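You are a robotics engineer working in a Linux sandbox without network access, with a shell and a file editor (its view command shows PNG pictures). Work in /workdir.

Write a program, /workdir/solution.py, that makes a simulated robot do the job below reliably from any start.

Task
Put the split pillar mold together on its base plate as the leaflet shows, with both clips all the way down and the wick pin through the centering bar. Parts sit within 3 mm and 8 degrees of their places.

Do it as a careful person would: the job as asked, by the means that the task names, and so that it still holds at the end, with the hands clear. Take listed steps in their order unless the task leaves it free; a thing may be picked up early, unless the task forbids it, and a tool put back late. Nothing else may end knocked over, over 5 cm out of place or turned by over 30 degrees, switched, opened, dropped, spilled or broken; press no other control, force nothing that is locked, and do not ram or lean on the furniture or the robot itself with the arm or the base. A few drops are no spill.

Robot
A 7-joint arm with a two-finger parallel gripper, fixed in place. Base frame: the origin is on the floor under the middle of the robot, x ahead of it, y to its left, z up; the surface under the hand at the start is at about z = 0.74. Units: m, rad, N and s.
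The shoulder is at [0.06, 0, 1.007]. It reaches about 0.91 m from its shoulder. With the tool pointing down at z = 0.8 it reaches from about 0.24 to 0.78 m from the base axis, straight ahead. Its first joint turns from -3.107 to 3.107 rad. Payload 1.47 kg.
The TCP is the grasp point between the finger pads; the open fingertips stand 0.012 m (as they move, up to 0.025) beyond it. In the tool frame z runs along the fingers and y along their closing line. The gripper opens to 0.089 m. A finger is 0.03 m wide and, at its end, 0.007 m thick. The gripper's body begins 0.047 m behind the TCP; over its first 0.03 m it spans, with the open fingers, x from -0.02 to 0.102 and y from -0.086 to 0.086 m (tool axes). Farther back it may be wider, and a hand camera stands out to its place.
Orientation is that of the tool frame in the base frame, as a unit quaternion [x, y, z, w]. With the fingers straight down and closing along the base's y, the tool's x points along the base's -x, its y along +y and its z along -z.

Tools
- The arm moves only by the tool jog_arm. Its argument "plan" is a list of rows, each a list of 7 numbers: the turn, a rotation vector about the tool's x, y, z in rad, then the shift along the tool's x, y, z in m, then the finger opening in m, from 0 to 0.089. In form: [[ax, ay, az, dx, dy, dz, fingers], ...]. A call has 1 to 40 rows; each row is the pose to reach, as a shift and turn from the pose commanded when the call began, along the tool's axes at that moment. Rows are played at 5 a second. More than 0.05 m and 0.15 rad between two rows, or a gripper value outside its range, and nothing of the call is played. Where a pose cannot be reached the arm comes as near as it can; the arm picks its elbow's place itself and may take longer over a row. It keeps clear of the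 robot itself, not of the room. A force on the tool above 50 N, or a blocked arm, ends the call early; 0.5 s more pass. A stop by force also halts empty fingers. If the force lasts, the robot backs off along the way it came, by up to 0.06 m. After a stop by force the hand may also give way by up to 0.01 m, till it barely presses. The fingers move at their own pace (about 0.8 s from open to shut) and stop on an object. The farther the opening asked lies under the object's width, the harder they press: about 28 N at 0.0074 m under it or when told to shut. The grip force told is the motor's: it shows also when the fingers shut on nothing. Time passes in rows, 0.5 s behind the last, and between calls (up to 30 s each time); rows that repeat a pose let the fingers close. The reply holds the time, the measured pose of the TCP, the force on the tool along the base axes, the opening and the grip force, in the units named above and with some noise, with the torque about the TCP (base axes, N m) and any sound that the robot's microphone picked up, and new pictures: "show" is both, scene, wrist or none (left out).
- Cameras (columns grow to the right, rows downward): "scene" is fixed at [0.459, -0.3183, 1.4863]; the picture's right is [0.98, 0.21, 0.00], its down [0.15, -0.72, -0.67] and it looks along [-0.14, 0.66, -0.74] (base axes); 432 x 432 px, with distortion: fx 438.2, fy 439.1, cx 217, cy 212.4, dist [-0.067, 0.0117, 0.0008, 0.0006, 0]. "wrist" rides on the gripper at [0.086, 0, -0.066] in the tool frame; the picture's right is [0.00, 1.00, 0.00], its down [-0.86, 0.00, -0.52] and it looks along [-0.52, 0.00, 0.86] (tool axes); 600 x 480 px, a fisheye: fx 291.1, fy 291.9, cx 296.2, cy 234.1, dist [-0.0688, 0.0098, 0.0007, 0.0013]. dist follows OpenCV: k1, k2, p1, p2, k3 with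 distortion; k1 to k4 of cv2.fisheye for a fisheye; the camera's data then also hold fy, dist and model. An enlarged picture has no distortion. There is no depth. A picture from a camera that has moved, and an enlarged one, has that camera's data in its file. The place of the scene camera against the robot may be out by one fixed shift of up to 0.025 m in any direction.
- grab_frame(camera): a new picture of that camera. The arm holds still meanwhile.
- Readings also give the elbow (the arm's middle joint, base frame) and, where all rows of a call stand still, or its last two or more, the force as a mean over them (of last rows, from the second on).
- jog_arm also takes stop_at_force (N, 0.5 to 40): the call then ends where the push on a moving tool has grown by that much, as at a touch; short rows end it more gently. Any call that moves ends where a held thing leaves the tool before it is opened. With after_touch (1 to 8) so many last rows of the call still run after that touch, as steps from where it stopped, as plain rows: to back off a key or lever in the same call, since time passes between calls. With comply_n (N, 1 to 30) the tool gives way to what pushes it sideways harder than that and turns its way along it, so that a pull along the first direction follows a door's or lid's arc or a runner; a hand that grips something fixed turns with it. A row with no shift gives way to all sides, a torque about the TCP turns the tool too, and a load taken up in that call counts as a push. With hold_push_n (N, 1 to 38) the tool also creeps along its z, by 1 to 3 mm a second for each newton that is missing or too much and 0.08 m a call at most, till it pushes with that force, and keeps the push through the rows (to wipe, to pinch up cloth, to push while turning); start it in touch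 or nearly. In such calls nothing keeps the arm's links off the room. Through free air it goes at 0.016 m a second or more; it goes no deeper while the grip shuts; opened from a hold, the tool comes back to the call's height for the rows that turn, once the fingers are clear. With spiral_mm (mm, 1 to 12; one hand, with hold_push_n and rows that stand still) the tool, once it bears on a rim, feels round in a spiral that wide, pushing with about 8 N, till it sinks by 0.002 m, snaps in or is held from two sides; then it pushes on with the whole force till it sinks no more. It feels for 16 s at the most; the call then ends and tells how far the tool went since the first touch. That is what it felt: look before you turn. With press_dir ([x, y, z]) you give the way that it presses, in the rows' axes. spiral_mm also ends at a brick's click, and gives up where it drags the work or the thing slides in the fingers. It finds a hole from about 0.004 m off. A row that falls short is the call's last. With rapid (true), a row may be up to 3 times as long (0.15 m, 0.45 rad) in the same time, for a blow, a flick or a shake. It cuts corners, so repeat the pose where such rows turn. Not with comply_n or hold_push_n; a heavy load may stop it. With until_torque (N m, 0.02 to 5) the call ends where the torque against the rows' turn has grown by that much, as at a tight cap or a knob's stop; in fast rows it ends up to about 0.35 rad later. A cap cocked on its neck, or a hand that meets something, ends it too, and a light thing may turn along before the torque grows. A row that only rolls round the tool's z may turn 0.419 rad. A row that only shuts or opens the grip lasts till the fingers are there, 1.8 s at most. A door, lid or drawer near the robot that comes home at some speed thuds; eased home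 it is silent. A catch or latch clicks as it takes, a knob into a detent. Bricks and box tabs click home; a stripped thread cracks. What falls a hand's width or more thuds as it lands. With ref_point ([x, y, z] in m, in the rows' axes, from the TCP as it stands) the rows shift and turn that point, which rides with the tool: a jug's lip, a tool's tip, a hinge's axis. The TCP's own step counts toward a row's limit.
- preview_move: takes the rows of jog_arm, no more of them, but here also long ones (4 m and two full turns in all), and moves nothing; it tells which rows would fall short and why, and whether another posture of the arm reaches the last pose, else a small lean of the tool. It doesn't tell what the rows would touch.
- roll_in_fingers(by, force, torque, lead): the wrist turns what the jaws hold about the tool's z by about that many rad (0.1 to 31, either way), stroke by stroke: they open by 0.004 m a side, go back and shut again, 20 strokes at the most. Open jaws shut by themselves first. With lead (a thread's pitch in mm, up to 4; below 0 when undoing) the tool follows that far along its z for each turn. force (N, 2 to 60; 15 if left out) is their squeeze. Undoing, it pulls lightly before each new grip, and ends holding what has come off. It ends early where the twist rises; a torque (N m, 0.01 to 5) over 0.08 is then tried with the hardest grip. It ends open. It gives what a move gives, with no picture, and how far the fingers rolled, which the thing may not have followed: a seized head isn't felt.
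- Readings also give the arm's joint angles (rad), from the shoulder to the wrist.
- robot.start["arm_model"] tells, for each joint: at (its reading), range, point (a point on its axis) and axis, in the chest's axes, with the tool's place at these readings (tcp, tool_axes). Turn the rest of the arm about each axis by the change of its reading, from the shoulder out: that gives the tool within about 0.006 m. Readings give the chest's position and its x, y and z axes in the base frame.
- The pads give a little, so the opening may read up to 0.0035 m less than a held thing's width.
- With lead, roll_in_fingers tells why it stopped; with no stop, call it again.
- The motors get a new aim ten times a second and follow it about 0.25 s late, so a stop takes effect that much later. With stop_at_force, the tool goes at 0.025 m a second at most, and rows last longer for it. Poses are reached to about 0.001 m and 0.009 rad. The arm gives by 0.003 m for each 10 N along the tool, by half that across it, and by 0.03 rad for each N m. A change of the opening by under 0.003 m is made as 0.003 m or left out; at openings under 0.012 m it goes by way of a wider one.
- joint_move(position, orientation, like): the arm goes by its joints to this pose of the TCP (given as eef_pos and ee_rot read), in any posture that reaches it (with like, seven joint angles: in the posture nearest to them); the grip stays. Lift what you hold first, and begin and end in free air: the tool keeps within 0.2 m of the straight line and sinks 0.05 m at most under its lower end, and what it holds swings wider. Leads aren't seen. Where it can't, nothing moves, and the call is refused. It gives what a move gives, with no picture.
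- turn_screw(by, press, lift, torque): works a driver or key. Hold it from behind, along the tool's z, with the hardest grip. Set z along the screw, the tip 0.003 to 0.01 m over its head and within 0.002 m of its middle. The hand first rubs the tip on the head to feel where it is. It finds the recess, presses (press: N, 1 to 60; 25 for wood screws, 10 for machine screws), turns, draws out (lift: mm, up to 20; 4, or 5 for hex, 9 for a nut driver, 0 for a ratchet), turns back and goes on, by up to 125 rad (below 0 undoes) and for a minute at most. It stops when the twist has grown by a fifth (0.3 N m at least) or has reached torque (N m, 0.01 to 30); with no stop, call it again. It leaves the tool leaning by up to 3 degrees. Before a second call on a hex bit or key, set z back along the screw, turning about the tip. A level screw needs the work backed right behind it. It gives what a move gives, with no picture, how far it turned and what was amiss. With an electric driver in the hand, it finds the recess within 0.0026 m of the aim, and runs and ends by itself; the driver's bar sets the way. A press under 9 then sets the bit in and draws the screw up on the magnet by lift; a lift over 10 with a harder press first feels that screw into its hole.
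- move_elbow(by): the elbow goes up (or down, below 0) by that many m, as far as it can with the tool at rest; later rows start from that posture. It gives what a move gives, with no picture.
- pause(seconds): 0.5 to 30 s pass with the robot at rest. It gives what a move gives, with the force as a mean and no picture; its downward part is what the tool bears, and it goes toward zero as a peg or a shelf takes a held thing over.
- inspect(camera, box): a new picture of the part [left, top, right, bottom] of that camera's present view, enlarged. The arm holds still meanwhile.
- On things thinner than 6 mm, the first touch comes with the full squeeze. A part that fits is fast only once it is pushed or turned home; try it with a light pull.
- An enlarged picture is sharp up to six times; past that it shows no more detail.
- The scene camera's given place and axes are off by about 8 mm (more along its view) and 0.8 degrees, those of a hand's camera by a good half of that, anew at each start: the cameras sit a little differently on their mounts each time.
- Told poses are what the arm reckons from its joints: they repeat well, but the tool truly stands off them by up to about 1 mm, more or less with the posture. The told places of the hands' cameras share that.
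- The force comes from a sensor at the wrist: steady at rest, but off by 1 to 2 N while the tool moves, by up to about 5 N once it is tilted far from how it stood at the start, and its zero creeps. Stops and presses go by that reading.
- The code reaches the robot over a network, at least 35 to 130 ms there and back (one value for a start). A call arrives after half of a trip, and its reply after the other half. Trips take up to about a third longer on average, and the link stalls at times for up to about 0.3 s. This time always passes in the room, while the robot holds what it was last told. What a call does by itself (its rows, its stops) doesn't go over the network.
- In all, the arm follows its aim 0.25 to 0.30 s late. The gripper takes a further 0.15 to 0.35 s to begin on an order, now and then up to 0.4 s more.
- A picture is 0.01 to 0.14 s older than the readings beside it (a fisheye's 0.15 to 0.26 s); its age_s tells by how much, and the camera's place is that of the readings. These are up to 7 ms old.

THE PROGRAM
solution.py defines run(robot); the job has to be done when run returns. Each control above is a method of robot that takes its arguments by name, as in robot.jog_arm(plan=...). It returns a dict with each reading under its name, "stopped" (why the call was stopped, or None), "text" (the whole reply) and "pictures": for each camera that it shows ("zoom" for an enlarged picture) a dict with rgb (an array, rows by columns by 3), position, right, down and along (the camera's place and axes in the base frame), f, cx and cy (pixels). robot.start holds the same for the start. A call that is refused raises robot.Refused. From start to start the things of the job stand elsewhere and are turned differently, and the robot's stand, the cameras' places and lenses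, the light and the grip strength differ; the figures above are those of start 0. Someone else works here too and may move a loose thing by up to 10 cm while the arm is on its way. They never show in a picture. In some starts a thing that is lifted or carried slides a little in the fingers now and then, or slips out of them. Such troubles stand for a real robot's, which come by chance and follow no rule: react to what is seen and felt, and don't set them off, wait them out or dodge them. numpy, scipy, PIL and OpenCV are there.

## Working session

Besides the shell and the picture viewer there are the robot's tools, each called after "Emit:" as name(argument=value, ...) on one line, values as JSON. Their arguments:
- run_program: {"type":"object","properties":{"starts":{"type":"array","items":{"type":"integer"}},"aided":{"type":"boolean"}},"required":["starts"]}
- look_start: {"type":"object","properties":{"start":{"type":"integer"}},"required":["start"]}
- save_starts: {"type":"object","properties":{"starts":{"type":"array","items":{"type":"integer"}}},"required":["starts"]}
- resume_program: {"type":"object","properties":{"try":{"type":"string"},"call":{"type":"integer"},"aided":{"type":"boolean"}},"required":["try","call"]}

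Start 0 reads:
clock: 0.0
eef_pos: [0.1318, 0.4277, 1.0151]
ee_rot: [-0.001, 1.0, 0.0, 0.0]
ft_force: [0.0, 0.0, 0.0]
moment: [0.0, 0.0, 0.0]
opening: 0.0888
finger_force: 0.1
joint angles: [1.377, -0.147, 0.026, 2.063, 0.005, 1.225, -1.742]
elbow: [0.0599, 0.0089, 1.3049]
chest position: [-0.0001, -0.0002, 1.0068]
chest axes: [[1.0, 0.0002, 0.0], [-0.0002, 1.0, 0.0], [0.0, 0.0, 1.0]]
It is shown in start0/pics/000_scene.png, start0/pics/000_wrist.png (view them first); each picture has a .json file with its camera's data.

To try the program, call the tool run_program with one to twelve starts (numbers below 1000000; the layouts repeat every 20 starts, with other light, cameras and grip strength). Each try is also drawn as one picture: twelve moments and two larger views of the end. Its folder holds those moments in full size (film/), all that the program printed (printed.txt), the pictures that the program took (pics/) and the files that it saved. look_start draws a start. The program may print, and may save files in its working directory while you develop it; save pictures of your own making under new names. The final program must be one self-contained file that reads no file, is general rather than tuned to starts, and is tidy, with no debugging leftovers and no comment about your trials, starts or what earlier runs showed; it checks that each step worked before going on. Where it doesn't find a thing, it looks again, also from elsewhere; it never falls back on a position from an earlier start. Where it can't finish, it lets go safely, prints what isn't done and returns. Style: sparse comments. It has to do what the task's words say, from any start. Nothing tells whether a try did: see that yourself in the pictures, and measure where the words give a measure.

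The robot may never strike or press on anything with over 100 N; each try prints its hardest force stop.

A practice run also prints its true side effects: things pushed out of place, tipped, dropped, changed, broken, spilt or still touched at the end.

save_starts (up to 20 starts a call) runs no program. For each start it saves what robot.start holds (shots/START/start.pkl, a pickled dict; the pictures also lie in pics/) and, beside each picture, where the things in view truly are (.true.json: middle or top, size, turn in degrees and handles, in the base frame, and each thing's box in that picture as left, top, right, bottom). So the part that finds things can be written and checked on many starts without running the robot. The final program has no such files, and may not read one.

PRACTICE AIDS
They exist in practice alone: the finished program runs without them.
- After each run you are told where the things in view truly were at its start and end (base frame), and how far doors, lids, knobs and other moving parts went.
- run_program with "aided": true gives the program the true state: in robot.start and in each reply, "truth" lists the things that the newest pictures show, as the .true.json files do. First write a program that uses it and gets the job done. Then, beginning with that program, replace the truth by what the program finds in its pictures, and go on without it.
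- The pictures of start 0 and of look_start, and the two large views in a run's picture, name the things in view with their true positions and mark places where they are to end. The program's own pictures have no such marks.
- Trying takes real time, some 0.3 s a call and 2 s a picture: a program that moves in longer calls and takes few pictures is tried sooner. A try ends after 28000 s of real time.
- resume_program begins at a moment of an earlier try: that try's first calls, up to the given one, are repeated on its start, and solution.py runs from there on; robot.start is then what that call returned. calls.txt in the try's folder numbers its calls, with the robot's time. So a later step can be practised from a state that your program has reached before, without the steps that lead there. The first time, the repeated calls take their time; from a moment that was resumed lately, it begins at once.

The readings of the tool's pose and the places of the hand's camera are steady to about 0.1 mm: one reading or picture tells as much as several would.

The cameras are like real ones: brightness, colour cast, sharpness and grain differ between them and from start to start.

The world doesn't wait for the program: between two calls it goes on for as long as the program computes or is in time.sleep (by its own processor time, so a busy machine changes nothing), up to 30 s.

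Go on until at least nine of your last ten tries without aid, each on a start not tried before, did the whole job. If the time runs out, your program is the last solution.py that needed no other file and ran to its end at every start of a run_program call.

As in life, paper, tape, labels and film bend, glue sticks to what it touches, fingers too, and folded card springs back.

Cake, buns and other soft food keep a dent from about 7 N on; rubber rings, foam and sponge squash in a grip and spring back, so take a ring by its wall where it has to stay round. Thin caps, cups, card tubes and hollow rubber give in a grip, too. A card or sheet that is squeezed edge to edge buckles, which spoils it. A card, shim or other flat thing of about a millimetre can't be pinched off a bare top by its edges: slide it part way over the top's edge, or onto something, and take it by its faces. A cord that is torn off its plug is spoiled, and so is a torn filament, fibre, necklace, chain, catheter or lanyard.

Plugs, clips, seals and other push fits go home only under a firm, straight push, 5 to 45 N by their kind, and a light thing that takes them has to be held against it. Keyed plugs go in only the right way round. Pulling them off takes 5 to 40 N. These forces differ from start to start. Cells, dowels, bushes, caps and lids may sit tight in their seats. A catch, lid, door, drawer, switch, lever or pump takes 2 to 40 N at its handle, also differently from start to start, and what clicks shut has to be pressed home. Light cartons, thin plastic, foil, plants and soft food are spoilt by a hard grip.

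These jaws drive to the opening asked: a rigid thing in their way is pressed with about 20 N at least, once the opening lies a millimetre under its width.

```bash
cd /workdir; ls -laR . | head -50; cat start0/pics/*.json; nproc; free -g; python3 -c "import cv2, scipy, numpy, sys; print(cv2.__version__, scipy.__version__, numpy.__version__, sys.version)"
```

```text
.:
total 16
drwxr-xr-x  4 agent agent 4096 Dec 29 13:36 .
drwxr-xr-x 22 root  root  4096 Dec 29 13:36 ..
drwxr-xr-x  2 agent agent 4096 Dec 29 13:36 pics
drwxr-xr-x  3 agent agent 4096 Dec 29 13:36 start0

./pics:
total 8
drwxr-xr-x 2 agent agent 4096 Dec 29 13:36 .
drwxr-xr-x 4 agent agent 4096 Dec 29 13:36 ..

./start0:
total 12
drwxr-xr-x 3 agent agent 4096 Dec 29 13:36 .
drwxr-xr-x 4 agent agent 4096 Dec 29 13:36 ..
drwxr-xr-x 2 agent agent 4096 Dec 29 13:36 pics

./start0/pics:
total 688
drwxr-xr-x 2 agent agent   4096 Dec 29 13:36 .
drwxr-xr-x 3 agent agent   4096 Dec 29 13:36 ..
-rw-r--r-- 1 agent agent    274 Jan  1  1970 000_scene.json
-rw-r--r-- 1 agent agent 314913 Jan  1  1970 000_scene.png
-rw-r--r-- 1 agent agent    270 Jan  1  1970 000_wrist.json
-rw-r--r-- 1 agent agent 372209 Jan  1  1970 000_wrist.png
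{"position": [0.459, -0.3183, 1.4863], "right": [0.9784, 0.2067, 0.0], "down": [0.1526, -0.7224, -0.6745], "along": [-0.1394, 0.6599, -0.7383], "f": 438.2, "cx": 217.0, "cy": 212.4, "fy": 439.1, "dist": [-0.067, 0.0117, 0.0008, 0.0006, 0], "model": "radial", "age_s": 0.035}{"position": [0.0454, 0.4271, 1.081], "right": [-0.001, 1.0, 0.0018], "down": [0.8564, -0.0001, 0.5162], "along": [0.5162, 0.0021, -0.8564], "f": 291.1, "cx": 296.2, "cy": 234.1, "fy": 291.9, "dist": [-0.0688, 0.0098, 0.0007, 0.0013], "model": "fisheye", "age_s": 0.212}2
               total        used        free      shared  buff/cache   available
Mem:               3           0           3           0           0           3
Swap:              0           0           0
4.12.0 1.16.1 2.3.5 3.13.15 (main, Aug  5 2026, 12:25:43) [GCC 15.3.0]
```

View /workdir/start0/pics/000_scene.png

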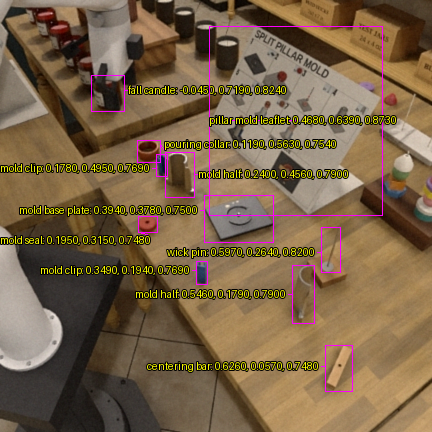

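View /workdir/start0/pics/000_wrist.png

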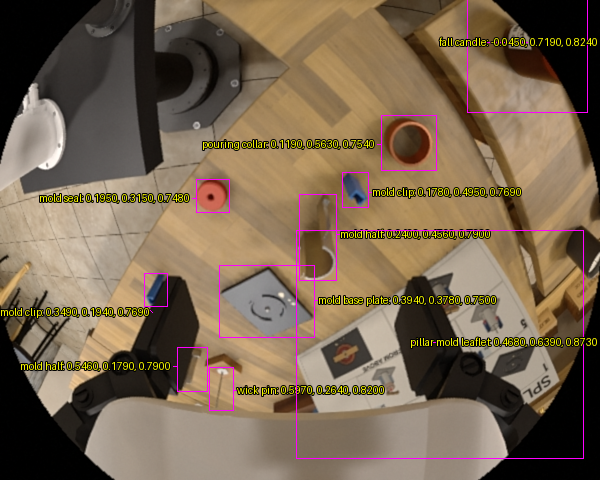

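Emit:
save_starts(starts=[0,1,2,3,4,5,6,7,8,9,10,11,12,13,14,15,16,17,18,19])

```text
shots/0: start.pkl, pics/000_scene.true.json, pics/000_wrist.true.json
shots/1: start.pkl, pics/000_scene.true.json, pics/000_wrist.true.json
shots/2: start.pkl, pics/000_scene.true.json, pics/000_wrist.true.json
shots/3: start.pkl, pics/000_scene.true.json, pics/000_wrist.true.json
shots/4: start.pkl, pics/000_scene.true.json, pics/000_wrist.true.json
shots/5: start.pkl, pics/000_scene.true.json, pics/000_wrist.true.json
shots/6: start.pkl, pics/000_scene.true.json, pics/000_wrist.true.json
shots/7: start.pkl, pics/000_scene.true.json, pics/000_wrist.true.json
shots/8: start.pkl, pics/000_scene.true.json, pics/000_wrist.true.json
shots/9: start.pkl, pics/000_scene.true.json, pics/000_wrist.true.json
shots/10: start.pkl, pics/000_scene.true.json, pics/000_wrist.true.json
shots/11: start.pkl, pics/000_scene.true.json, pics/000_wrist.true.json
shots/12: start.pkl, pics/000_scene.true.json, pics/000_wrist.true.json
shots/13: start.pkl, pics/000_scene.true.json, pics/000_wrist.true.json
shots/14: start.pkl, pics/000_scene.true.json, pics/000_wrist.true.json
shots/15: start.pkl, pics/000_scene.true.json, pics/000_wrist.true.json
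shots/16: start.pkl, pics/000_scene.true.json, pics/000_wrist.true.json
shots/17: start.pkl, pics/000_scene.true.json, pics/000_wrist.true.json
shots/18: start.pkl, pics/000_scene.true.json, pics/000_wrist.true.json
shots/19: start.pkl, pics/000_scene.true.json, pics/000_wrist.true.json
```

Emit:
look_start(start=1)

```text
clock: 0.0
eef_pos: [0.4142, 0.2298, 1.072]
ee_rot: [0.0, 1.0, 0.0, 0.0]
ft_force: [0.0, 0.0, 0.0]
moment: [0.0, 0.0, 0.0]
opening: 0.0888
finger_force: 0.1
joint angles: [0.855, -0.201, -0.25, 1.946, -0.051, 1.389, -2.522]
elbow: [0.0641, -0.015, 1.304]
chest position: [0.0, -0.0, 1.0068]
chest axes: [[1.0, 0.0, 0.0], [0.0, 1.0, 0.0], [0.0, 0.0, 1.0]]
pictures: runs/002_start1/pics/000_scene.png, runs/002_start1/pics/000_wrist.png
```

View /workdir/runs/002_start1/pics/000_scene.png

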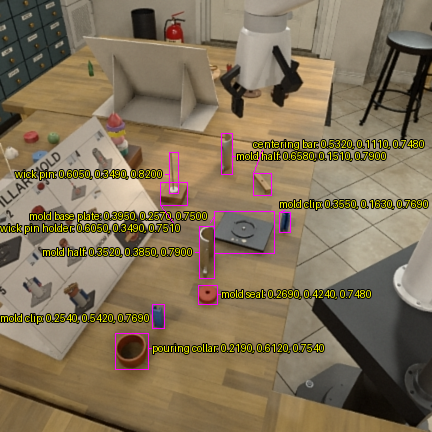

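View /workdir/runs/002_start1/pics/000_wrist.png

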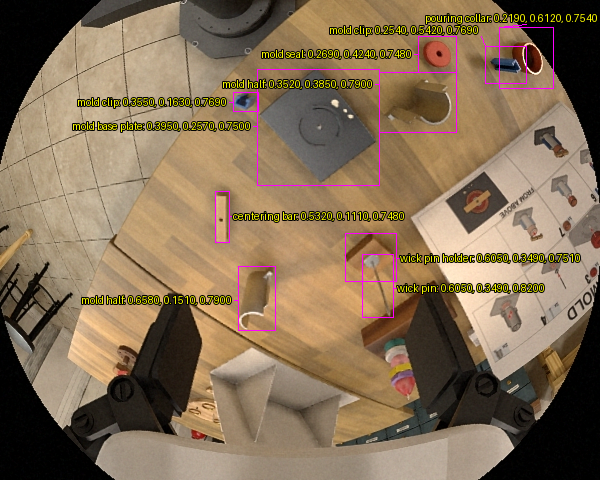

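```bash
cd /workdir; ls -R shots/0; cat shots/0/pics/000_scene.true.json; echo; python3 -c "
import pickle
s=pickle.load(open('shots/0/start.pkl','rb'))
for k,v in s.items():
    if k=='pictures':
        for c,p in v.items(): print(c,{a:(b if a!='rgb' else b.shape) for a,b in p.items()})
    else: print(k,v)
"
```

```text
shots/0:
pics
start.pkl

shots/0/pics:
000_scene.json
000_scene.png
000_scene.true.json
000_wrist.json
000_wrist.png
000_wrist.true.json
{"time_s": 0.0, "things": [{"name": "mold base plate", "centre": [0.394, 0.378, 0.75], "size": [0.13, 0.1, 0.02], "yaw": -147.0, "tilt": 0, "foot_top_z": [0.74, 0.76], "box": [204, 195, 273, 242]}, {"name": "mold seal", "centre": [0.195, 0.315, 0.748], "size": [0.041, 0.041, 0.016], "yaw": -1.0, "tilt": 0, "foot_top_z": [0.74, 0.756], "box": [138, 216, 157, 232]}, {"name": "wick pin", "centre": [0.597, 0.264, 0.82], "size": [0.026, 0.026, 0.132], "yaw": -56.0, "tilt": 0, "foot_top_z": [0.754, 0.886], "box": [321, 227, 340, 272]}, {"name": "mold half", "centre": [0.24, 0.456, 0.79], "size": [0.082, 0.024, 0.1], "yaw": -23.0, "tilt": 0, "foot_top_z": [0.74, 0.84], "box": [165, 152, 194, 197]}, {"name": "mold half", "centre": [0.546, 0.179, 0.79], "size": [0.082, 0.024, 0.1], "yaw": 87.0, "tilt": 0, "foot_top_z": [0.74, 0.84], "box": [292, 265, 314, 323]}, {"name": "mold clip", "centre": [0.349, 0.194, 0.769], "size": [0.013, 0.018, 0.058], "yaw": -90.0, "tilt": 0, "foot_top_z": [0.74, 0.798], "box": [196, 261, 207, 284]}, {"name": "mold clip", "centre": [0.178, 0.495, 0.769], "size": [0.013, 0.018, 0.058], "yaw": 143.0, "tilt": 0, "foot_top_z": [0.74, 0.798], "box": [156, 154, 167, 176]}, {"name": "pouring collar", "centre": [0.119, 0.563, 0.754], "size": [0.057, 0.057, 0.028], "yaw": 176.0, "tilt": 0, "foot_top_z": [0.74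, 0.768], "box": [137, 140, 160, 162]}, {"name": "centering bar", "centre": [0.626, 0.057, 0.748], "size": [0.08, 0.016, 0.017], "yaw": -110.0, "tilt": 0, "foot_top_z": [0.74, 0.757], "box": [325, 345, 352, 391]}, {"name": "fall candle", "centre": [-0.045, 0.719, 0.824], "size": [0.076, 0.076, 0.088], "yaw": -41.0, "tilt": 0, "foot_top_z": [0.78, 0.868], "box": [91, 75, 124, 111]}, {"name": "pillar mold leaflet", "centre": [0.468, 0.639, 0.873], "size": [0.42, 0.193, 0.265], "yaw": -44.0, "tilt": 0, "foot_top_z": [0.74, 1.005], "box": [209, 26, 382, 215]}]}
stopped None
text clock: 0.0
eef_pos: [0.1318, 0.4277, 1.0151]
ee_rot: [-0.001, 1.0, 0.0, 0.0]
ft_force: [0.0, 0.0, 0.0]
moment: [0.0, 0.0, 0.0]
opening: 0.0888
finger_force: 0.1
joint angles: [1.377, -0.147, 0.026, 2.063, 0.005, 1.225, -1.742]
elbow: [0.0599, 0.0089, 1.3049]
chest position: [-0.0001, -0.0002, 1.0068]
chest axes: [[1.0, 0.0002, 0.0], [-0.0002, 1.0, 0.0], [0.0, 0.0, 1.0]]
clock 0.0
eef_pos [0.1318, 0.4277, 1.0151]
ee_rot [-0.001, 1.0, 0.0, 0.0]
ft_force [0.0, 0.0, 0.0]
moment [0.0, 0.0, 0.0]
opening 0.0888
finger_force 0.1
joint angles [1.377, -0.147, 0.026, 2.063, 0.005, 1.225, -1.742]
elbow [0.0599, 0.0089, 1.3049]
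chest position [-0.0001, -0.0002, 1.0068]
chest axes [[1.0, 0.0002, 0.0], [-0.0002, 1.0, 0.0], [0.0, 0.0, 1.0]]
scene {'position': array([ 0.459 , -0.3183,  1.4863]), 'right': array([0.9784, 0.2067, 0.    ]), 'down': array([ 0.1526, -0.7224, -0.6745]), 'along': array([-0.1394,  0.6599, -0.7383]), 'f': 438.2, 'cx': 217.0, 'cy': 212.4, 'fy': 439.1, 'dist': array([-0.067 ,  0.0117,  0.0008,  0.0006,  0.    ]), 'model': 'radial', 'age_s': 0.035, 'rgb': (432, 432, 3)}
wrist {'position': array([0.0454, 0.4271, 1.081 ]), 'right': array([-0.001 ,  1.    ,  0.0018]), 'down': array([ 8.564e-01, -1.000e-04,  5.162e-01]), 'along': array([ 0.5162,  0.0021, -0.8564]), 'f': 291.1, 'cx': 296.2, 'cy': 234.1, 'fy': 291.9, 'dist': array([-0.0688,  0.0098,  0.0007,  0.0013]), 'model': 'fisheye', 'age_s': 0.212, 'rgb': (480, 600, 3)}
arm_model {'at': [1.37689, -0.14713, 0.02531, 2.06246, 0.00471, 1.2254, -1.74254], 'range': [[-3.05433, 3.05433], [-2.02458, 2.05949], [-3.05433, 3.05433], [-0.05236, 3.15905], [-3.05433, 3.05433], [-1.65806, 3.10669], [-3.05433, 3.05433]], 'point': [[0.06, 0.0, 0.0], [0.06, 0.0, 0.0], [0.0517, -0.0421, 0.2898], [0.0604, 0.0091, 0.2975], [0.1192, 0.3526, 0.2547], [0.1192, 0.3526, 0.2547], [0.132, 0.4276, 0.1578]], 'axis': [[0.0, 0.0, 1.0], [-0.9812, 0.1927, 0.0], [-0.0282, -0.1438, 0.9892], [-0.9858, 0.1681, -0.0037], [0.1594, 0.9276, -0.3379], [-0.9855, 0.1696, 0.0007], [-0.0006, 0.0008, -1.0]], 'slides': [False, False, False, False, False, False, False], 'tcp': [0.1319, 0.4277, 0.008], 'tool_axes': [[-1.0, -0.0014, 0.0006], [-0.0014, 1.0, 0.0008], [-0.0006, 0.0008, -1.0]]}
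```

```bash
cd /workdir; mkdir -p view; python3 -c "
import pickle, json, numpy as np, cv2
S=[];W=[]
for i in range(20):
    s=pickle.load(open(f'shots/{i}/start.pkl','rb'))
    print(i, s['eef_pos'], s['ee_rot'], s['joint angles'], s['pictures']['scene']['position'], s['chest position'])
    a=s['pictures']['scene']['rgb'].copy(); cv2.putText(a,str(i),(5,25),0,0.9,(255,255,0),2); S.append(a)
    a=s['pictures']['wrist']['rgb'].copy(); cv2.putText(a,str(i),(5,25),0,0.9,(255,255,0),2); W.append(a)
    th={}
    for c in ('scene','wrist'):
        for t in json.load(open(f'shots/{i}/pics/000_{c}.true.json'))['things']:
            th[(t['name'],tuple(t['centre']))]=t
    for k in sorted(th): 
        t=th[k]; print('    ',t['name'],t['centre'],t['size'],t['yaw'],t['tilt'], {a:b for a,b in t.items() if a not in ('name','centre','size','yaw','tilt','box','foot_top_z')} or '')
print([x.shape for x in S],[x.shape for x in W])
for k in range(2):
    im=np.vstack([np.hstack(S[k*10+r*4:k*10+r*4+4]+[np.zeros_like(S[0])]*0) if r<2 else np.hstack(S[k*10+8:k*10+10]+[np.zeros_like(S[0])]*2) for r in range(3)])
    cv2.imwrite(f'view/scenes{k}.png',im[...,::-1])
"
```

```text
0 [0.1318, 0.4277, 1.0151] [-0.001, 1.0, 0.0, 0.0] [1.377, -0.147, 0.026, 2.063, 0.005, 1.225, -1.742] [ 0.459  -0.3183  1.4863] [-0.0001, -0.0002, 1.0068]
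     centering bar [0.626, 0.057, 0.748] [0.08, 0.016, 0.017] -110.0 0 
     fall candle [-0.045, 0.719, 0.824] [0.076, 0.076, 0.088] -41.0 0 
     mold base plate [0.394, 0.378, 0.75] [0.13, 0.1, 0.02] -147.0 0 
     mold clip [0.178, 0.495, 0.769] [0.013, 0.018, 0.058] 143.0 0 
     mold clip [0.349, 0.194, 0.769] [0.013, 0.018, 0.058] -90.0 0 
     mold half [0.24, 0.456, 0.79] [0.082, 0.024, 0.1] -23.0 0 
     mold half [0.546, 0.179, 0.79] [0.082, 0.024, 0.1] 87.0 0 
     mold seal [0.195, 0.315, 0.748] [0.041, 0.041, 0.016] -1.0 0 
     pillar mold leaflet [0.468, 0.639, 0.873] [0.42, 0.193, 0.265] -44.0 0 
     pouring collar [0.119, 0.563, 0.754] [0.057, 0.057, 0.028] 176.0 0 
     wick pin [0.597, 0.264, 0.82] [0.026, 0.026, 0.132] -56.0 0 
1 [0.4142, 0.2298, 1.072] [0.0, 1.0, 0.0, 0.0] [0.855, -0.201, -0.25, 1.946, -0.051, 1.389, -2.522] [-0.1849  0.6527  1.451 ] [0.0, -0.0, 1.0068]
     centering bar [0.532, 0.111, 0.748] [0.08, 0.016, 0.017] -7.0 0 
     mold base plate [0.395, 0.257, 0.75] [0.13, 0.1, 0.02] -140.0 0 
     mold clip [0.254, 0.542, 0.769] [0.013, 0.018, 0.058] 137.0 0 
     mold clip [0.355, 0.163, 0.769] [0.013, 0.018, 0.058] -25.0 0 
     mold half [0.352, 0.385, 0.79] [0.082, 0.024, 0.1] -42.0 0 
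     mold half [0.658, 0.151, 0.79] [0.082, 0.024, 0.1] 141.0 0 
     mold seal [0.269, 0.424, 0.748] [0.041, 0.041, 0.016] 81.0 0 
     pouring collar [0.219, 0.612, 0.754] [0.057, 0.057, 0.028] -125.0 0 
     wick pin [0.605, 0.349, 0.82] [0.026, 0.026, 0.132] -41.0 0 
     wick pin holder [0.605, 0.349, 0.751] [0.06, 0.06, 0.022] -41.0 0 
2 [0.4114, 0.0498, 1.0533] [0.001, 1.0, 0.0, 0.0] [1.424, -0.827, -0.874, 2.159, -0.6, 1.588, -2.409] [0.023  0.6997 1.4479] [0.0001, 0.0001, 1.007]
     centering bar [0.393, 0.003, 0.748] [0.08, 0.016, 0.017] 51.0 0 
     mold base plate [0.373, 0.152, 0.75] [0.13, 0.1, 0.02] 150.0 0 
     mold clip [0.307, 0.32, 0.769] [0.013, 0.018, 0.058] 98.0 0 
     mold clip [0.435, -0.109, 0.769] [0.013, 0.018, 0.058] -75.0 0 
     mold half [0.463, -0.267, 0.79] [0.082, 0.024, 0.1] 95.0 0 
     mold half [0.498, 0.262, 0.79] [0.082, 0.024, 0.1] -94.0 0 
     mold seal [0.581, 0.039, 0.748] [0.041, 0.041, 0.016] -47.0 0 
     pouring collar [0.514, 0.166, 0.754] [0.057, 0.057, 0.028] -119.0 0 
     wick pin [0.488, -0.034, 0.82] [0.026, 0.026, 0.132] -115.0 0 
     wick pin holder [0.488, -0.034, 0.751] [0.06, 0.06, 0.022] -115.0 0 
3 [0.2708, 0.3442, 1.0722] [0.001, 1.0, 0.0, 0.0] [1.014, -0.255, 0.007, 2.004, 0.002, 1.393, -2.121] [ 0.4344 -0.2023  1.4475] [-0.0, 0.0001, 1.0069]
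     centering bar [0.482, 0.318, 0.748] [0.08, 0.016, 0.017] 130.0 0 
     mold base plate [0.369, 0.425, 0.75] [0.13, 0.1, 0.02] -20.0 0 
     mold clip [0.223, 0.556, 0.769] [0.013, 0.018, 0.058] -168.0 0 
     mold clip [0.42, 0.257, 0.769] [0.013, 0.018, 0.058] -53.0 0 
     mold half [0.277, 0.618, 0.79] [0.082, 0.024, 0.1] -71.0 0 
     mold half [0.636, 0.253, 0.79] [0.082, 0.024, 0.1] 116.0 0 
     mold seal [0.131, 0.482, 0.748] [0.041, 0.041, 0.016] 176.0 0 
     pouring collar [0.112, 0.619, 0.754] [0.057, 0.057, 0.028] 8.0 0 
     wick pin [0.587, 0.472, 0.82] [0.026, 0.026, 0.132] -81.0 0 
4 [0.1175, 0.4774, 1.0093] [-0.001, 1.0, 0.0, 0.0] [1.435, 0.014, 0.016, 1.904, 0.0, 1.223, -1.693] [ 0.284  -0.2556  1.5811] [0.0001, -0.0001, 1.0069]
     centering bar [0.502, 0.049, 0.748] [0.08, 0.016, 0.017] 177.0 0 
     fall candle [-0.08, 0.754, 0.824] [0.076, 0.076, 0.088] -41.0 0 
     mold base plate [0.341, 0.288, 0.75] [0.13, 0.1, 0.02] 105.0 0 
     mold clip [0.182, 0.466, 0.769] [0.013, 0.018, 0.058] 123.0 0 
     mold clip [0.483, 0.269, 0.769] [0.013, 0.018, 0.058] -63.0 0 
     mold half [0.263, 0.432, 0.79] [0.082, 0.024, 0.1] 1.0 0 
     mold half [0.658, 0.229, 0.79] [0.082, 0.024, 0.1] 115.0 0 
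     mold seal [0.24, 0.641, 0.748] [0.041, 0.041, 0.016] -163.0 0 
     pouring collar [0.115, 0.418, 0.754] [0.057, 0.057, 0.028] -124.0 0 
     wick pin [0.463, 0.416, 0.82] [0.026, 0.026, 0.132] -79.0 0 
     wick pin holder [0.463, 0.416, 0.751] [0.06, 0.06, 0.022] -79.0 0 
5 [0.3744, 0.2878, 0.9847] [0.001, 1.0, 0.0, -0.001] [0.712, -0.154, 0.028, 2.155, 0.005, 1.14, -2.403] [ 0.0791 -0.6053  1.3876] [-0.0002, -0.0, 1.0071]
     centering bar [0.328, -0.037, 0.748] [0.08, 0.016, 0.017] 90.0 0 
     fall candle [0.427, 0.54, 0.824] [0.076, 0.076, 0.088] -86.0 0 
     fall candle [0.435, 0.682, 0.824] [0.076, 0.076, 0.088] -83.0 0 
     mold base plate [0.429, -0.024, 0.75] [0.13, 0.1, 0.02] -14.0 0 
     mold clip [0.445, -0.254, 0.769] [0.013, 0.018, 0.058] -66.0 0 
     mold clip [0.452, 0.252, 0.769] [0.013, 0.018, 0.058] 89.0 0 
     mold half [0.452, 0.099, 0.79] [0.082, 0.024, 0.1] -62.0 0 
     mold half [0.618, -0.306, 0.79] [0.082, 0.024, 0.1] 99.0 0 
     mold seal [0.358, 0.114, 0.748] [0.041, 0.041, 0.016] -131.0 0 
     pillar mold leaflet [0.731, 0.123, 0.873] [0.42, 0.193, 0.265] -94.0 0 
     pouring collar [0.569, 0.291, 0.754] [0.057, 0.057, 0.028] 10.0 0 
     wick pin [0.648, -0.159, 0.82] [0.026, 0.026, 0.132] -86.0 0 
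6 [0.2086, 0.4631, 1.0813] [-0.001, 1.0, 0.0, 0.0] [1.215, 0.026, 0.045, 1.682, -0.002, 1.433, -1.881] [ 0.4052 -0.3222  1.427 ] [-0.0, -0.0, 1.007]
     centering bar [0.52, 0.263, 0.748] [0.08, 0.016, 0.017] -130.0 0 
     mold base plate [0.214, 0.46, 0.75] [0.13, 0.1, 0.02] -47.0 0 
     mold clip [0.162, 0.605, 0.769] [0.013, 0.018, 0.058] 170.0 0 
     mold clip [0.275, 0.26, 0.769] [0.013, 0.018, 0.058] -71.0 0 
     mold half [0.344, 0.509, 0.79] [0.082, 0.024, 0.1] -40.0 0 
     mold half [0.618, 0.222, 0.79] [0.082, 0.024, 0.1] 118.0 0 
     mold seal [0.176, 0.327, 0.748] [0.041, 0.041, 0.016] 68.0 0 
     pillar mold leaflet [0.433, 0.657, 0.873] [0.42, 0.193, 0.265] -45.0 0 
     pouring collar [0.305, 0.372, 0.754] [0.057, 0.057, 0.028] 7.0 0 
     wick pin [0.426, 0.31, 0.82] [0.026, 0.026, 0.132] -22.0 0 
     wick pin holder [0.426, 0.31, 0.751] [0.06, 0.06, 0.022] -22.0 0 
7 [0.1267, 0.4112, 1.0869] [0.0, 1.0, 0.0, 0.0] [1.408, -0.209, 0.0, 1.918, 0.0, 1.431, -1.731] [ 0.5594 -0.1834  1.5729] [-0.0001, -0.0001, 1.0072]
     centering bar [0.536, 0.13, 0.748] [0.08, 0.016, 0.017] 154.0 0 
     mold base plate [0.192, 0.425, 0.75] [0.13, 0.1, 0.02] -147.0 0 
     mold clip [0.176, 0.541, 0.769] [0.013, 0.018, 0.058] 124.0 0 
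     mold clip [0.481, 0.352, 0.769] [0.013, 0.018, 0.058] -43.0 0 
     mold half [0.181, 0.603, 0.79] [0.082, 0.024, 0.1] -32.0 0 
     mold half [0.6, 0.237, 0.79] [0.082, 0.024, 0.1] 156.0 0 
     mold seal [0.318, 0.532, 0.748] [0.041, 0.041, 0.016] 74.0 0 
     pouring collar [0.436, 0.525, 0.754] [0.057, 0.057, 0.028] -144.0 0 
     wick pin [0.5, 0.453, 0.82] [0.026, 0.026, 0.132] -25.0 0 
8 [0.3819, -0.0132, 1.0565] [0.001, 1.0, 0.0, 0.0] [1.279, -0.991, -0.805, 2.222, -0.654, 1.702, -2.477] [0.1636 0.5499 1.4849] [-0.0001, 0.0002, 1.0069]
     centering bar [0.709, -0.177, 0.748] [0.08, 0.016, 0.017] 33.0 0 
     mold base plate [0.521, 0.025, 0.75] [0.13, 0.1, 0.02] -85.0 0 
     mold clip [0.404, -0.088, 0.769] [0.013, 0.018, 0.058] -70.0 0 
     mold clip [0.523, 0.276, 0.769] [0.013, 0.018, 0.058] 115.0 0 
     mold half [0.488, -0.131, 0.79] [0.082, 0.024, 0.1] 82.0 0 
     mold half [0.488, 0.213, 0.79] [0.082, 0.024, 0.1] -43.0 0 
     mold seal [0.398, 0.057, 0.748] [0.041, 0.041, 0.016] -110.0 0 
     pouring collar [0.409, 0.344, 0.754] [0.057, 0.057, 0.028] 73.0 0 
     wick pin [0.655, -0.079, 0.82] [0.026, 0.026, 0.132] -111.0 0 
     wick pin holder [0.655, -0.079, 0.751] [0.06, 0.06, 0.022] -111.0 0 
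9 [0.2224, -0.4673, 1.0334] [0.0, 1.0, 0.0, 0.0] [-1.216, 0.054, -0.019, 1.787, 0.002, 1.302, 1.904] [ 0.4179 -0.9179  1.8288] [-0.0001, -0.0, 1.0068]
     centering bar [0.419, -0.369, 0.748] [0.08, 0.016, 0.017] 14.0 0 
     mold base plate [0.611, -0.309, 0.75] [0.13, 0.1, 0.02] -94.0 0 
     mold clip [0.326, 0.264, 0.769] [0.013, 0.018, 0.058] 81.0 0 
     mold clip [0.419, -0.046, 0.769] [0.013, 0.018, 0.058] -93.0 0 
     mold half [0.501, -0.255, 0.79] [0.082, 0.024, 0.1] 64.0 0 
     mold half [0.521, 0.102, 0.79] [0.082, 0.024, 0.1] -109.0 0 
     mold seal [0.45, 0.142, 0.748] [0.041, 0.041, 0.016] 79.0 0 
     pouring collar [0.569, 0.239, 0.754] [0.057, 0.057, 0.028] -88.0 0 
     wick pin [0.56, -0.132, 0.82] [0.026, 0.026, 0.132] -91.0 0 
10 [0.1097, 0.3922, 1.0196] [0.0, 1.0, -0.001, 0.0] [1.438, -0.276, 0.005, 2.175, 0.002, 1.246, -1.698] [ 0.6558 -0.54    1.5848] [-0.0001, -0.0, 1.007]
     centering bar [0.648, 0.3, 0.748] [0.08, 0.016, 0.017] -169.0 0 
     mold base plate [0.447, 0.438, 0.75] [0.13, 0.1, 0.02] 45.0 0 
     mold clip [0.236, 0.595, 0.769] [0.013, 0.018, 0.058] 119.0 0 
     mold clip [0.46, 0.231, 0.769] [0.013, 0.018, 0.058] -30.0 0 
     mold half [0.362, 0.508, 0.79] [0.082, 0.024, 0.1] -30.0 0 
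     mold half [0.602, 0.215, 0.79] [0.082, 0.024, 0.1] 96.0 0 
     mold seal [0.273, 0.272, 0.748] [0.041, 0.041, 0.016] 138.0 0 
     pouring collar [0.317, 0.649, 0.754] [0.057, 0.057, 0.028] -22.0 0 
     wick pin [0.539, 0.299, 0.82] [0.026, 0.026, 0.132] -48.0 0 
11 [0.2965, 0.3844, 0.9863] [-0.001, 1.0, 0.0, 0.0] [1.018, -0.073, 0.002, 2.066, 0.0, 1.148, -2.122] [ 0.4353 -0.679   1.559 ] [-0.0001, -0.0, 1.0069]
     centering bar [0.566, 0.177, 0.748] [0.08, 0.016, 0.017] -152.0 0 
     mold base plate [0.341, 0.346, 0.75] [0.13, 0.1, 0.02] 99.0 0 
     mold clip [0.22, 0.449, 0.769] [0.013, 0.018, 0.058] 176.0 0 
     mold clip [0.53, 0.231, 0.769] [0.013, 0.018, 0.058] -38.0 0 
     mold half [0.358, 0.506, 0.79] [0.082, 0.024, 0.1] -44.0 0 
     mold half [0.66, 0.204, 0.79] [0.082, 0.024, 0.1] 152.0 0 
     mold seal [0.279, 0.502, 0.748] [0.041, 0.041, 0.016] 35.0 0 
     pillar mold leaflet [0.474, 0.637, 0.873] [0.42, 0.193, 0.265] -41.0 0 
     pouring collar [0.181, 0.649, 0.754] [0.057, 0.057, 0.028] -144.0 0 
     wick pin [0.605, 0.317, 0.82] [0.026, 0.026, 0.132] -77.0 0 
     wick pin holder [0.605, 0.317, 0.751] [0.06, 0.06, 0.022] -77.0 0 
12 [0.4401, -0.144, 1.016] [0.0, 1.0, 0.001, 0.0] [-1.824, -0.768, 1.101, 2.101, 0.672, 1.48, 2.201] [0.1277 0.6801 1.314 ] [-0.0001, 0.0001, 1.0069]
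     centering bar [0.599, -0.023, 0.748] [0.08, 0.016, 0.017] -53.0 0 
     mold base plate [0.412, -0.076, 0.75] [0.13, 0.1, 0.02] -21.0 0 
     mold clip [0.475, 0.137, 0.769] [0.013, 0.018, 0.058] 80.0 0 
     mold clip [0.525, -0.117, 0.769] [0.013, 0.018, 0.058] -67.0 0 
     mold half [0.527, -0.214, 0.79] [0.082, 0.024, 0.1] 85.0 0 
     mold half [0.553, 0.158, 0.79] [0.082, 0.024, 0.1] -73.0 0 
     mold seal [0.398, 0.127, 0.748] [0.041, 0.041, 0.016] -65.0 0 
     pouring collar [0.579, 0.335, 0.754] [0.057, 0.057, 0.028] 173.0 0 
     wick pin [0.6, -0.229, 0.82] [0.026, 0.026, 0.132] -86.0 0 
     wick pin holder [0.6, -0.229, 0.751] [0.06, 0.06, 0.022] -86.0 0 
13 [0.3683, 0.1484, 1.0359] [0.0, 1.0, 0.0, 0.0] [1.103, -0.552, -0.515, 2.278, -0.267, 1.361, -2.433] [-0.299   0.6535  1.4528] [-0.0, -0.0001, 1.0068]
     centering bar [0.517, 0.136, 0.748] [0.08, 0.016, 0.017] 111.0 0 
     mold base plate [0.337, 0.358, 0.75] [0.13, 0.1, 0.02] -15.0 0 
     mold clip [0.246, 0.464, 0.769] [0.013, 0.018, 0.058] 151.0 0 
     mold clip [0.491, 0.321, 0.769] [0.013, 0.018, 0.058] -69.0 0 
     mold half [0.228, 0.575, 0.79] [0.082, 0.024, 0.1] -22.0 0 
     mold half [0.504, 0.236, 0.79] [0.082, 0.024, 0.1] 146.0 0 
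     mold seal [0.333, 0.532, 0.748] [0.041, 0.041, 0.016] -102.0 0 
     pouring collar [0.274, 0.735, 0.754] [0.057, 0.057, 0.028] 167.0 0 
     wick pin [0.513, 0.417, 0.82] [0.026, 0.026, 0.132] -45.0 0 
     wick pin holder [0.513, 0.417, 0.751] [0.06, 0.06, 0.022] -45.0 0 
14 [0.3227, -0.3511, 1.0445] [0.0, 1.0, 0.0, 0.0] [-0.913, -0.138, -0.014, 1.969, -0.002, 1.311, 2.215] [0.2202 0.7679 1.34  ] [-0.0001, 0.0001, 1.007]
     centering bar [0.372, 0.051, 0.748] [0.08, 0.016, 0.017] -93.0 0 
     mold base plate [0.569, -0.012, 0.75] [0.13, 0.1, 0.02] -21.0 0 
     mold clip [0.367, 0.167, 0.769] [0.013, 0.018, 0.058] 102.0 0 
     mold clip [0.521, -0.192, 0.769] [0.013, 0.018, 0.058] -107.0 0 
     mold half [0.454, -0.259, 0.79] [0.082, 0.024, 0.1] 65.0 0 
     mold half [0.48, 0.188, 0.79] [0.082, 0.024, 0.1] -77.0 0 
     mold seal [0.475, -0.131, 0.748] [0.041, 0.041, 0.016] 9.0 0 
     pouring collar [0.54, 0.38, 0.754] [0.057, 0.057, 0.028] -36.0 0 
     wick pin [0.648, -0.171, 0.82] [0.026, 0.026, 0.132] -55.0 0 
15 [0.1886, 0.3161, 1.067] [-0.001, 1.0, 0.001, 0.001] [1.129, -0.471, 0.044, 2.201, 0.019, 1.408, -1.979] [ 0.6087 -0.2438  1.399 ] [0.0001, -0.0001, 1.0072]
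     centering bar [0.622, 0.131, 0.748] [0.08, 0.016, 0.017] 18.0 0 
     mold base plate [0.479, 0.384, 0.75] [0.13, 0.1, 0.02] 43.0 0 
     mold clip [0.371, 0.625, 0.769] [0.013, 0.018, 0.058] 131.0 0 
     mold clip [0.535, 0.304, 0.769] [0.013, 0.018, 0.058] -83.0 0 
     mold half [0.496, 0.526, 0.79] [0.082, 0.024, 0.1] -21.0 0 
     mold half [0.777, 0.283, 0.79] [0.082, 0.024, 0.1] 125.0 0 
     mold seal [0.347, 0.345, 0.748] [0.041, 0.041, 0.016] -172.0 0 
     pouring collar [0.192, 0.658, 0.754] [0.057, 0.057, 0.028] 91.0 0 
     wick pin [0.623, 0.268, 0.82] [0.026, 0.026, 0.132] -82.0 0 
16 [0.4578, -0.0702, 1.0581] [0.0, 1.0, 0.0, 0.0] [-1.66, -0.773, 1.044, 1.997, 0.648, 1.593, 2.388] [ 0.1637 -0.6512  1.5912] [-0.0001, -0.0, 1.0069]
     centering bar [0.446, -0.441, 0.748] [0.08, 0.016, 0.017] 126.0 0 
     mold base plate [0.568, -0.04, 0.75] [0.13, 0.1, 0.02] 74.0 0 
     mold clip [0.394, 0.237, 0.769] [0.013, 0.018, 0.058] 90.0 0 
     mold clip [0.503, -0.196, 0.769] [0.013, 0.018, 0.058] -132.0 0 
     mold half [0.482, -0.274, 0.79] [0.082, 0.024, 0.1] 50.0 0 
     mold half [0.508, 0.101, 0.79] [0.082, 0.024, 0.1] -60.0 0 
     mold seal [0.348, -0.126, 0.748] [0.041, 0.041, 0.016] -151.0 0 
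     pillar mold leaflet [0.796, 0.113, 0.873] [0.42, 0.193, 0.265] -91.0 0 
     pouring collar [0.364, 0.068, 0.754] [0.057, 0.057, 0.028] -169.0 0 
     wick pin [0.632, -0.191, 0.82] [0.026, 0.026, 0.132] -113.0 0 
     wick pin holder [0.632, -0.191, 0.751] [0.06, 0.06, 0.022] -113.0 0 
17 [0.4187, 0.332, 1.0226] [-0.001, 1.0, 0.0, 0.001] [0.717, 0.035, 0.031, 1.841, -0.002, 1.265, -2.395] [-0.3438  0.5401  1.5425] [-0.0002, -0.0002, 1.0071]
     centering bar [0.578, 0.14, 0.748] [0.08, 0.016, 0.017] 70.0 0 
     mold base plate [0.378, 0.412, 0.75] [0.13, 0.1, 0.02] 177.0 0 
     mold clip [0.061, 0.449, 0.769] [0.013, 0.018, 0.058] -177.0 0 
     mold clip [0.408, 0.278, 0.769] [0.013, 0.018, 0.058] -72.0 0 
     mold half [0.212, 0.491, 0.79] [0.082, 0.024, 0.1] -26.0 0 
     mold half [0.469, 0.141, 0.79] [0.082, 0.024, 0.1] 145.0 0 
     mold seal [0.538, 0.384, 0.748] [0.041, 0.041, 0.016] 92.0 0 
     pouring collar [0.262, 0.604, 0.754] [0.057, 0.057, 0.028] 150.0 0 
     sample candle pair [0.735, 0.495, 0.834] [0.19, 0.09, 0.189] 135.0 0 
     wick pin [0.609, 0.436, 0.82] [0.026, 0.026, 0.132] -82.0 0 
     wick pin holder [0.609, 0.436, 0.751] [0.06, 0.06, 0.022] -82.0 0 
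18 [0.3107, 0.4128, 1.0249] [0.0, 1.0, 0.0, 0.0] [1.026, 0.014, 0.0, 1.857, 0.0, 1.271, -2.115] [-0.4296  0.8185  1.3972] [-0.0001, -0.0, 1.0072]
     centering bar [0.567, 0.421, 0.748] [0.08, 0.016, 0.017] 161.0 0 
     mold base plate [0.238, 0.386, 0.75] [0.13, 0.1, 0.02] 119.0 0 
     mold clip [0.031, 0.534, 0.769] [0.013, 0.018, 0.058] 126.0 0 
     mold clip [0.439, 0.397, 0.769] [0.013, 0.018, 0.058] -38.0 0 
     mold half [0.232, 0.636, 0.79] [0.082, 0.024, 0.1] -49.0 0 
     mold half [0.385, 0.207, 0.79] [0.082, 0.024, 0.1] 93.0 0 
     mold seal [0.126, 0.641, 0.748] [0.041, 0.041, 0.016] -111.0 0 
     pillar mold leaflet [0.301, 0.797, 0.873] [0.42, 0.193, 0.265] -55.0 0 
     pouring collar [0.083, 0.47, 0.754] [0.057, 0.057, 0.028] -78.0 0 
     sample candle pair [0.629, 0.601, 0.834] [0.19, 0.09, 0.189] 135.0 0 
     wick pin [0.418, 0.47, 0.82] [0.026, 0.026, 0.132] -73.0 0 
     wick pin holder [0.418, 0.47, 0.751] [0.06, 0.06, 0.022] -73.0 0 
19 [0.4134, -0.2072, 1.0741] [0.0, 1.0, 0.001, -0.001] [-0.75, -0.237, 0.192, 1.977, 0.047, 1.401, 2.571] [0.3292 0.5068 1.5643] [0.0, 0.0, 1.007]
     centering bar [0.364, -0.036, 0.748] [0.08, 0.016, 0.017] -106.0 0 
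     mold base plate [0.459, 0.049, 0.75] [0.13, 0.1, 0.02] -80.0 0 
     mold clip [0.518, 0.261, 0.769] [0.013, 0.018, 0.058] 72.0 0 
     mold clip [0.527, -0.057, 0.769] [0.013, 0.018, 0.058] -71.0 0 
     mold half [0.471, -0.182, 0.79] [0.082, 0.024, 0.1] 110.0 0 
     mold half [0.556, 0.079, 0.79] [0.082, 0.024, 0.1] -80.0 0 
     mold seal [0.591, -0.029, 0.748] [0.041, 0.041, 0.016] -70.0 0 
     pouring collar [0.437, 0.211, 0.754] [0.057, 0.057, 0.028] -20.0 0 
     wick pin [0.603, -0.144, 0.82] [0.026, 0.026, 0.132] -82.0 0 
     wick pin holder [0.603, -0.144, 0.751] [0.06, 0.06, 0.022] -82.0 0 
[(432, 432, 3), (432, 432, 3), (432, 432, 3), (432, 432, 3), (432, 432, 3), (432, 432, 3), (432, 432, 3), (432, 432, 3), (432, 432, 3), (432, 432, 3), (432, 432, 3), (432, 432, 3), (432, 432, 3), (432, 432, 3), (432, 432, 3), (432, 432, 3), (432, 432, 3), (432, 432, 3), (432, 432, 3), (432, 432, 3)] [(480, 600, 3), (480, 600, 3), (480, 600, 3), (480, 600, 3), (480, 600, 3), (480, 600, 3), (480, 600, 3), (480, 600, 3), (480, 600, 3), (480, 600, 3), (480, 600, 3), (480, 600, 3), (480, 600, 3), (480, 600, 3), (480, 600, 3), (480, 600, 3), (480, 600, 3), (480, 600, 3), (480, 600, 3), (480, 600, 3)]
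```

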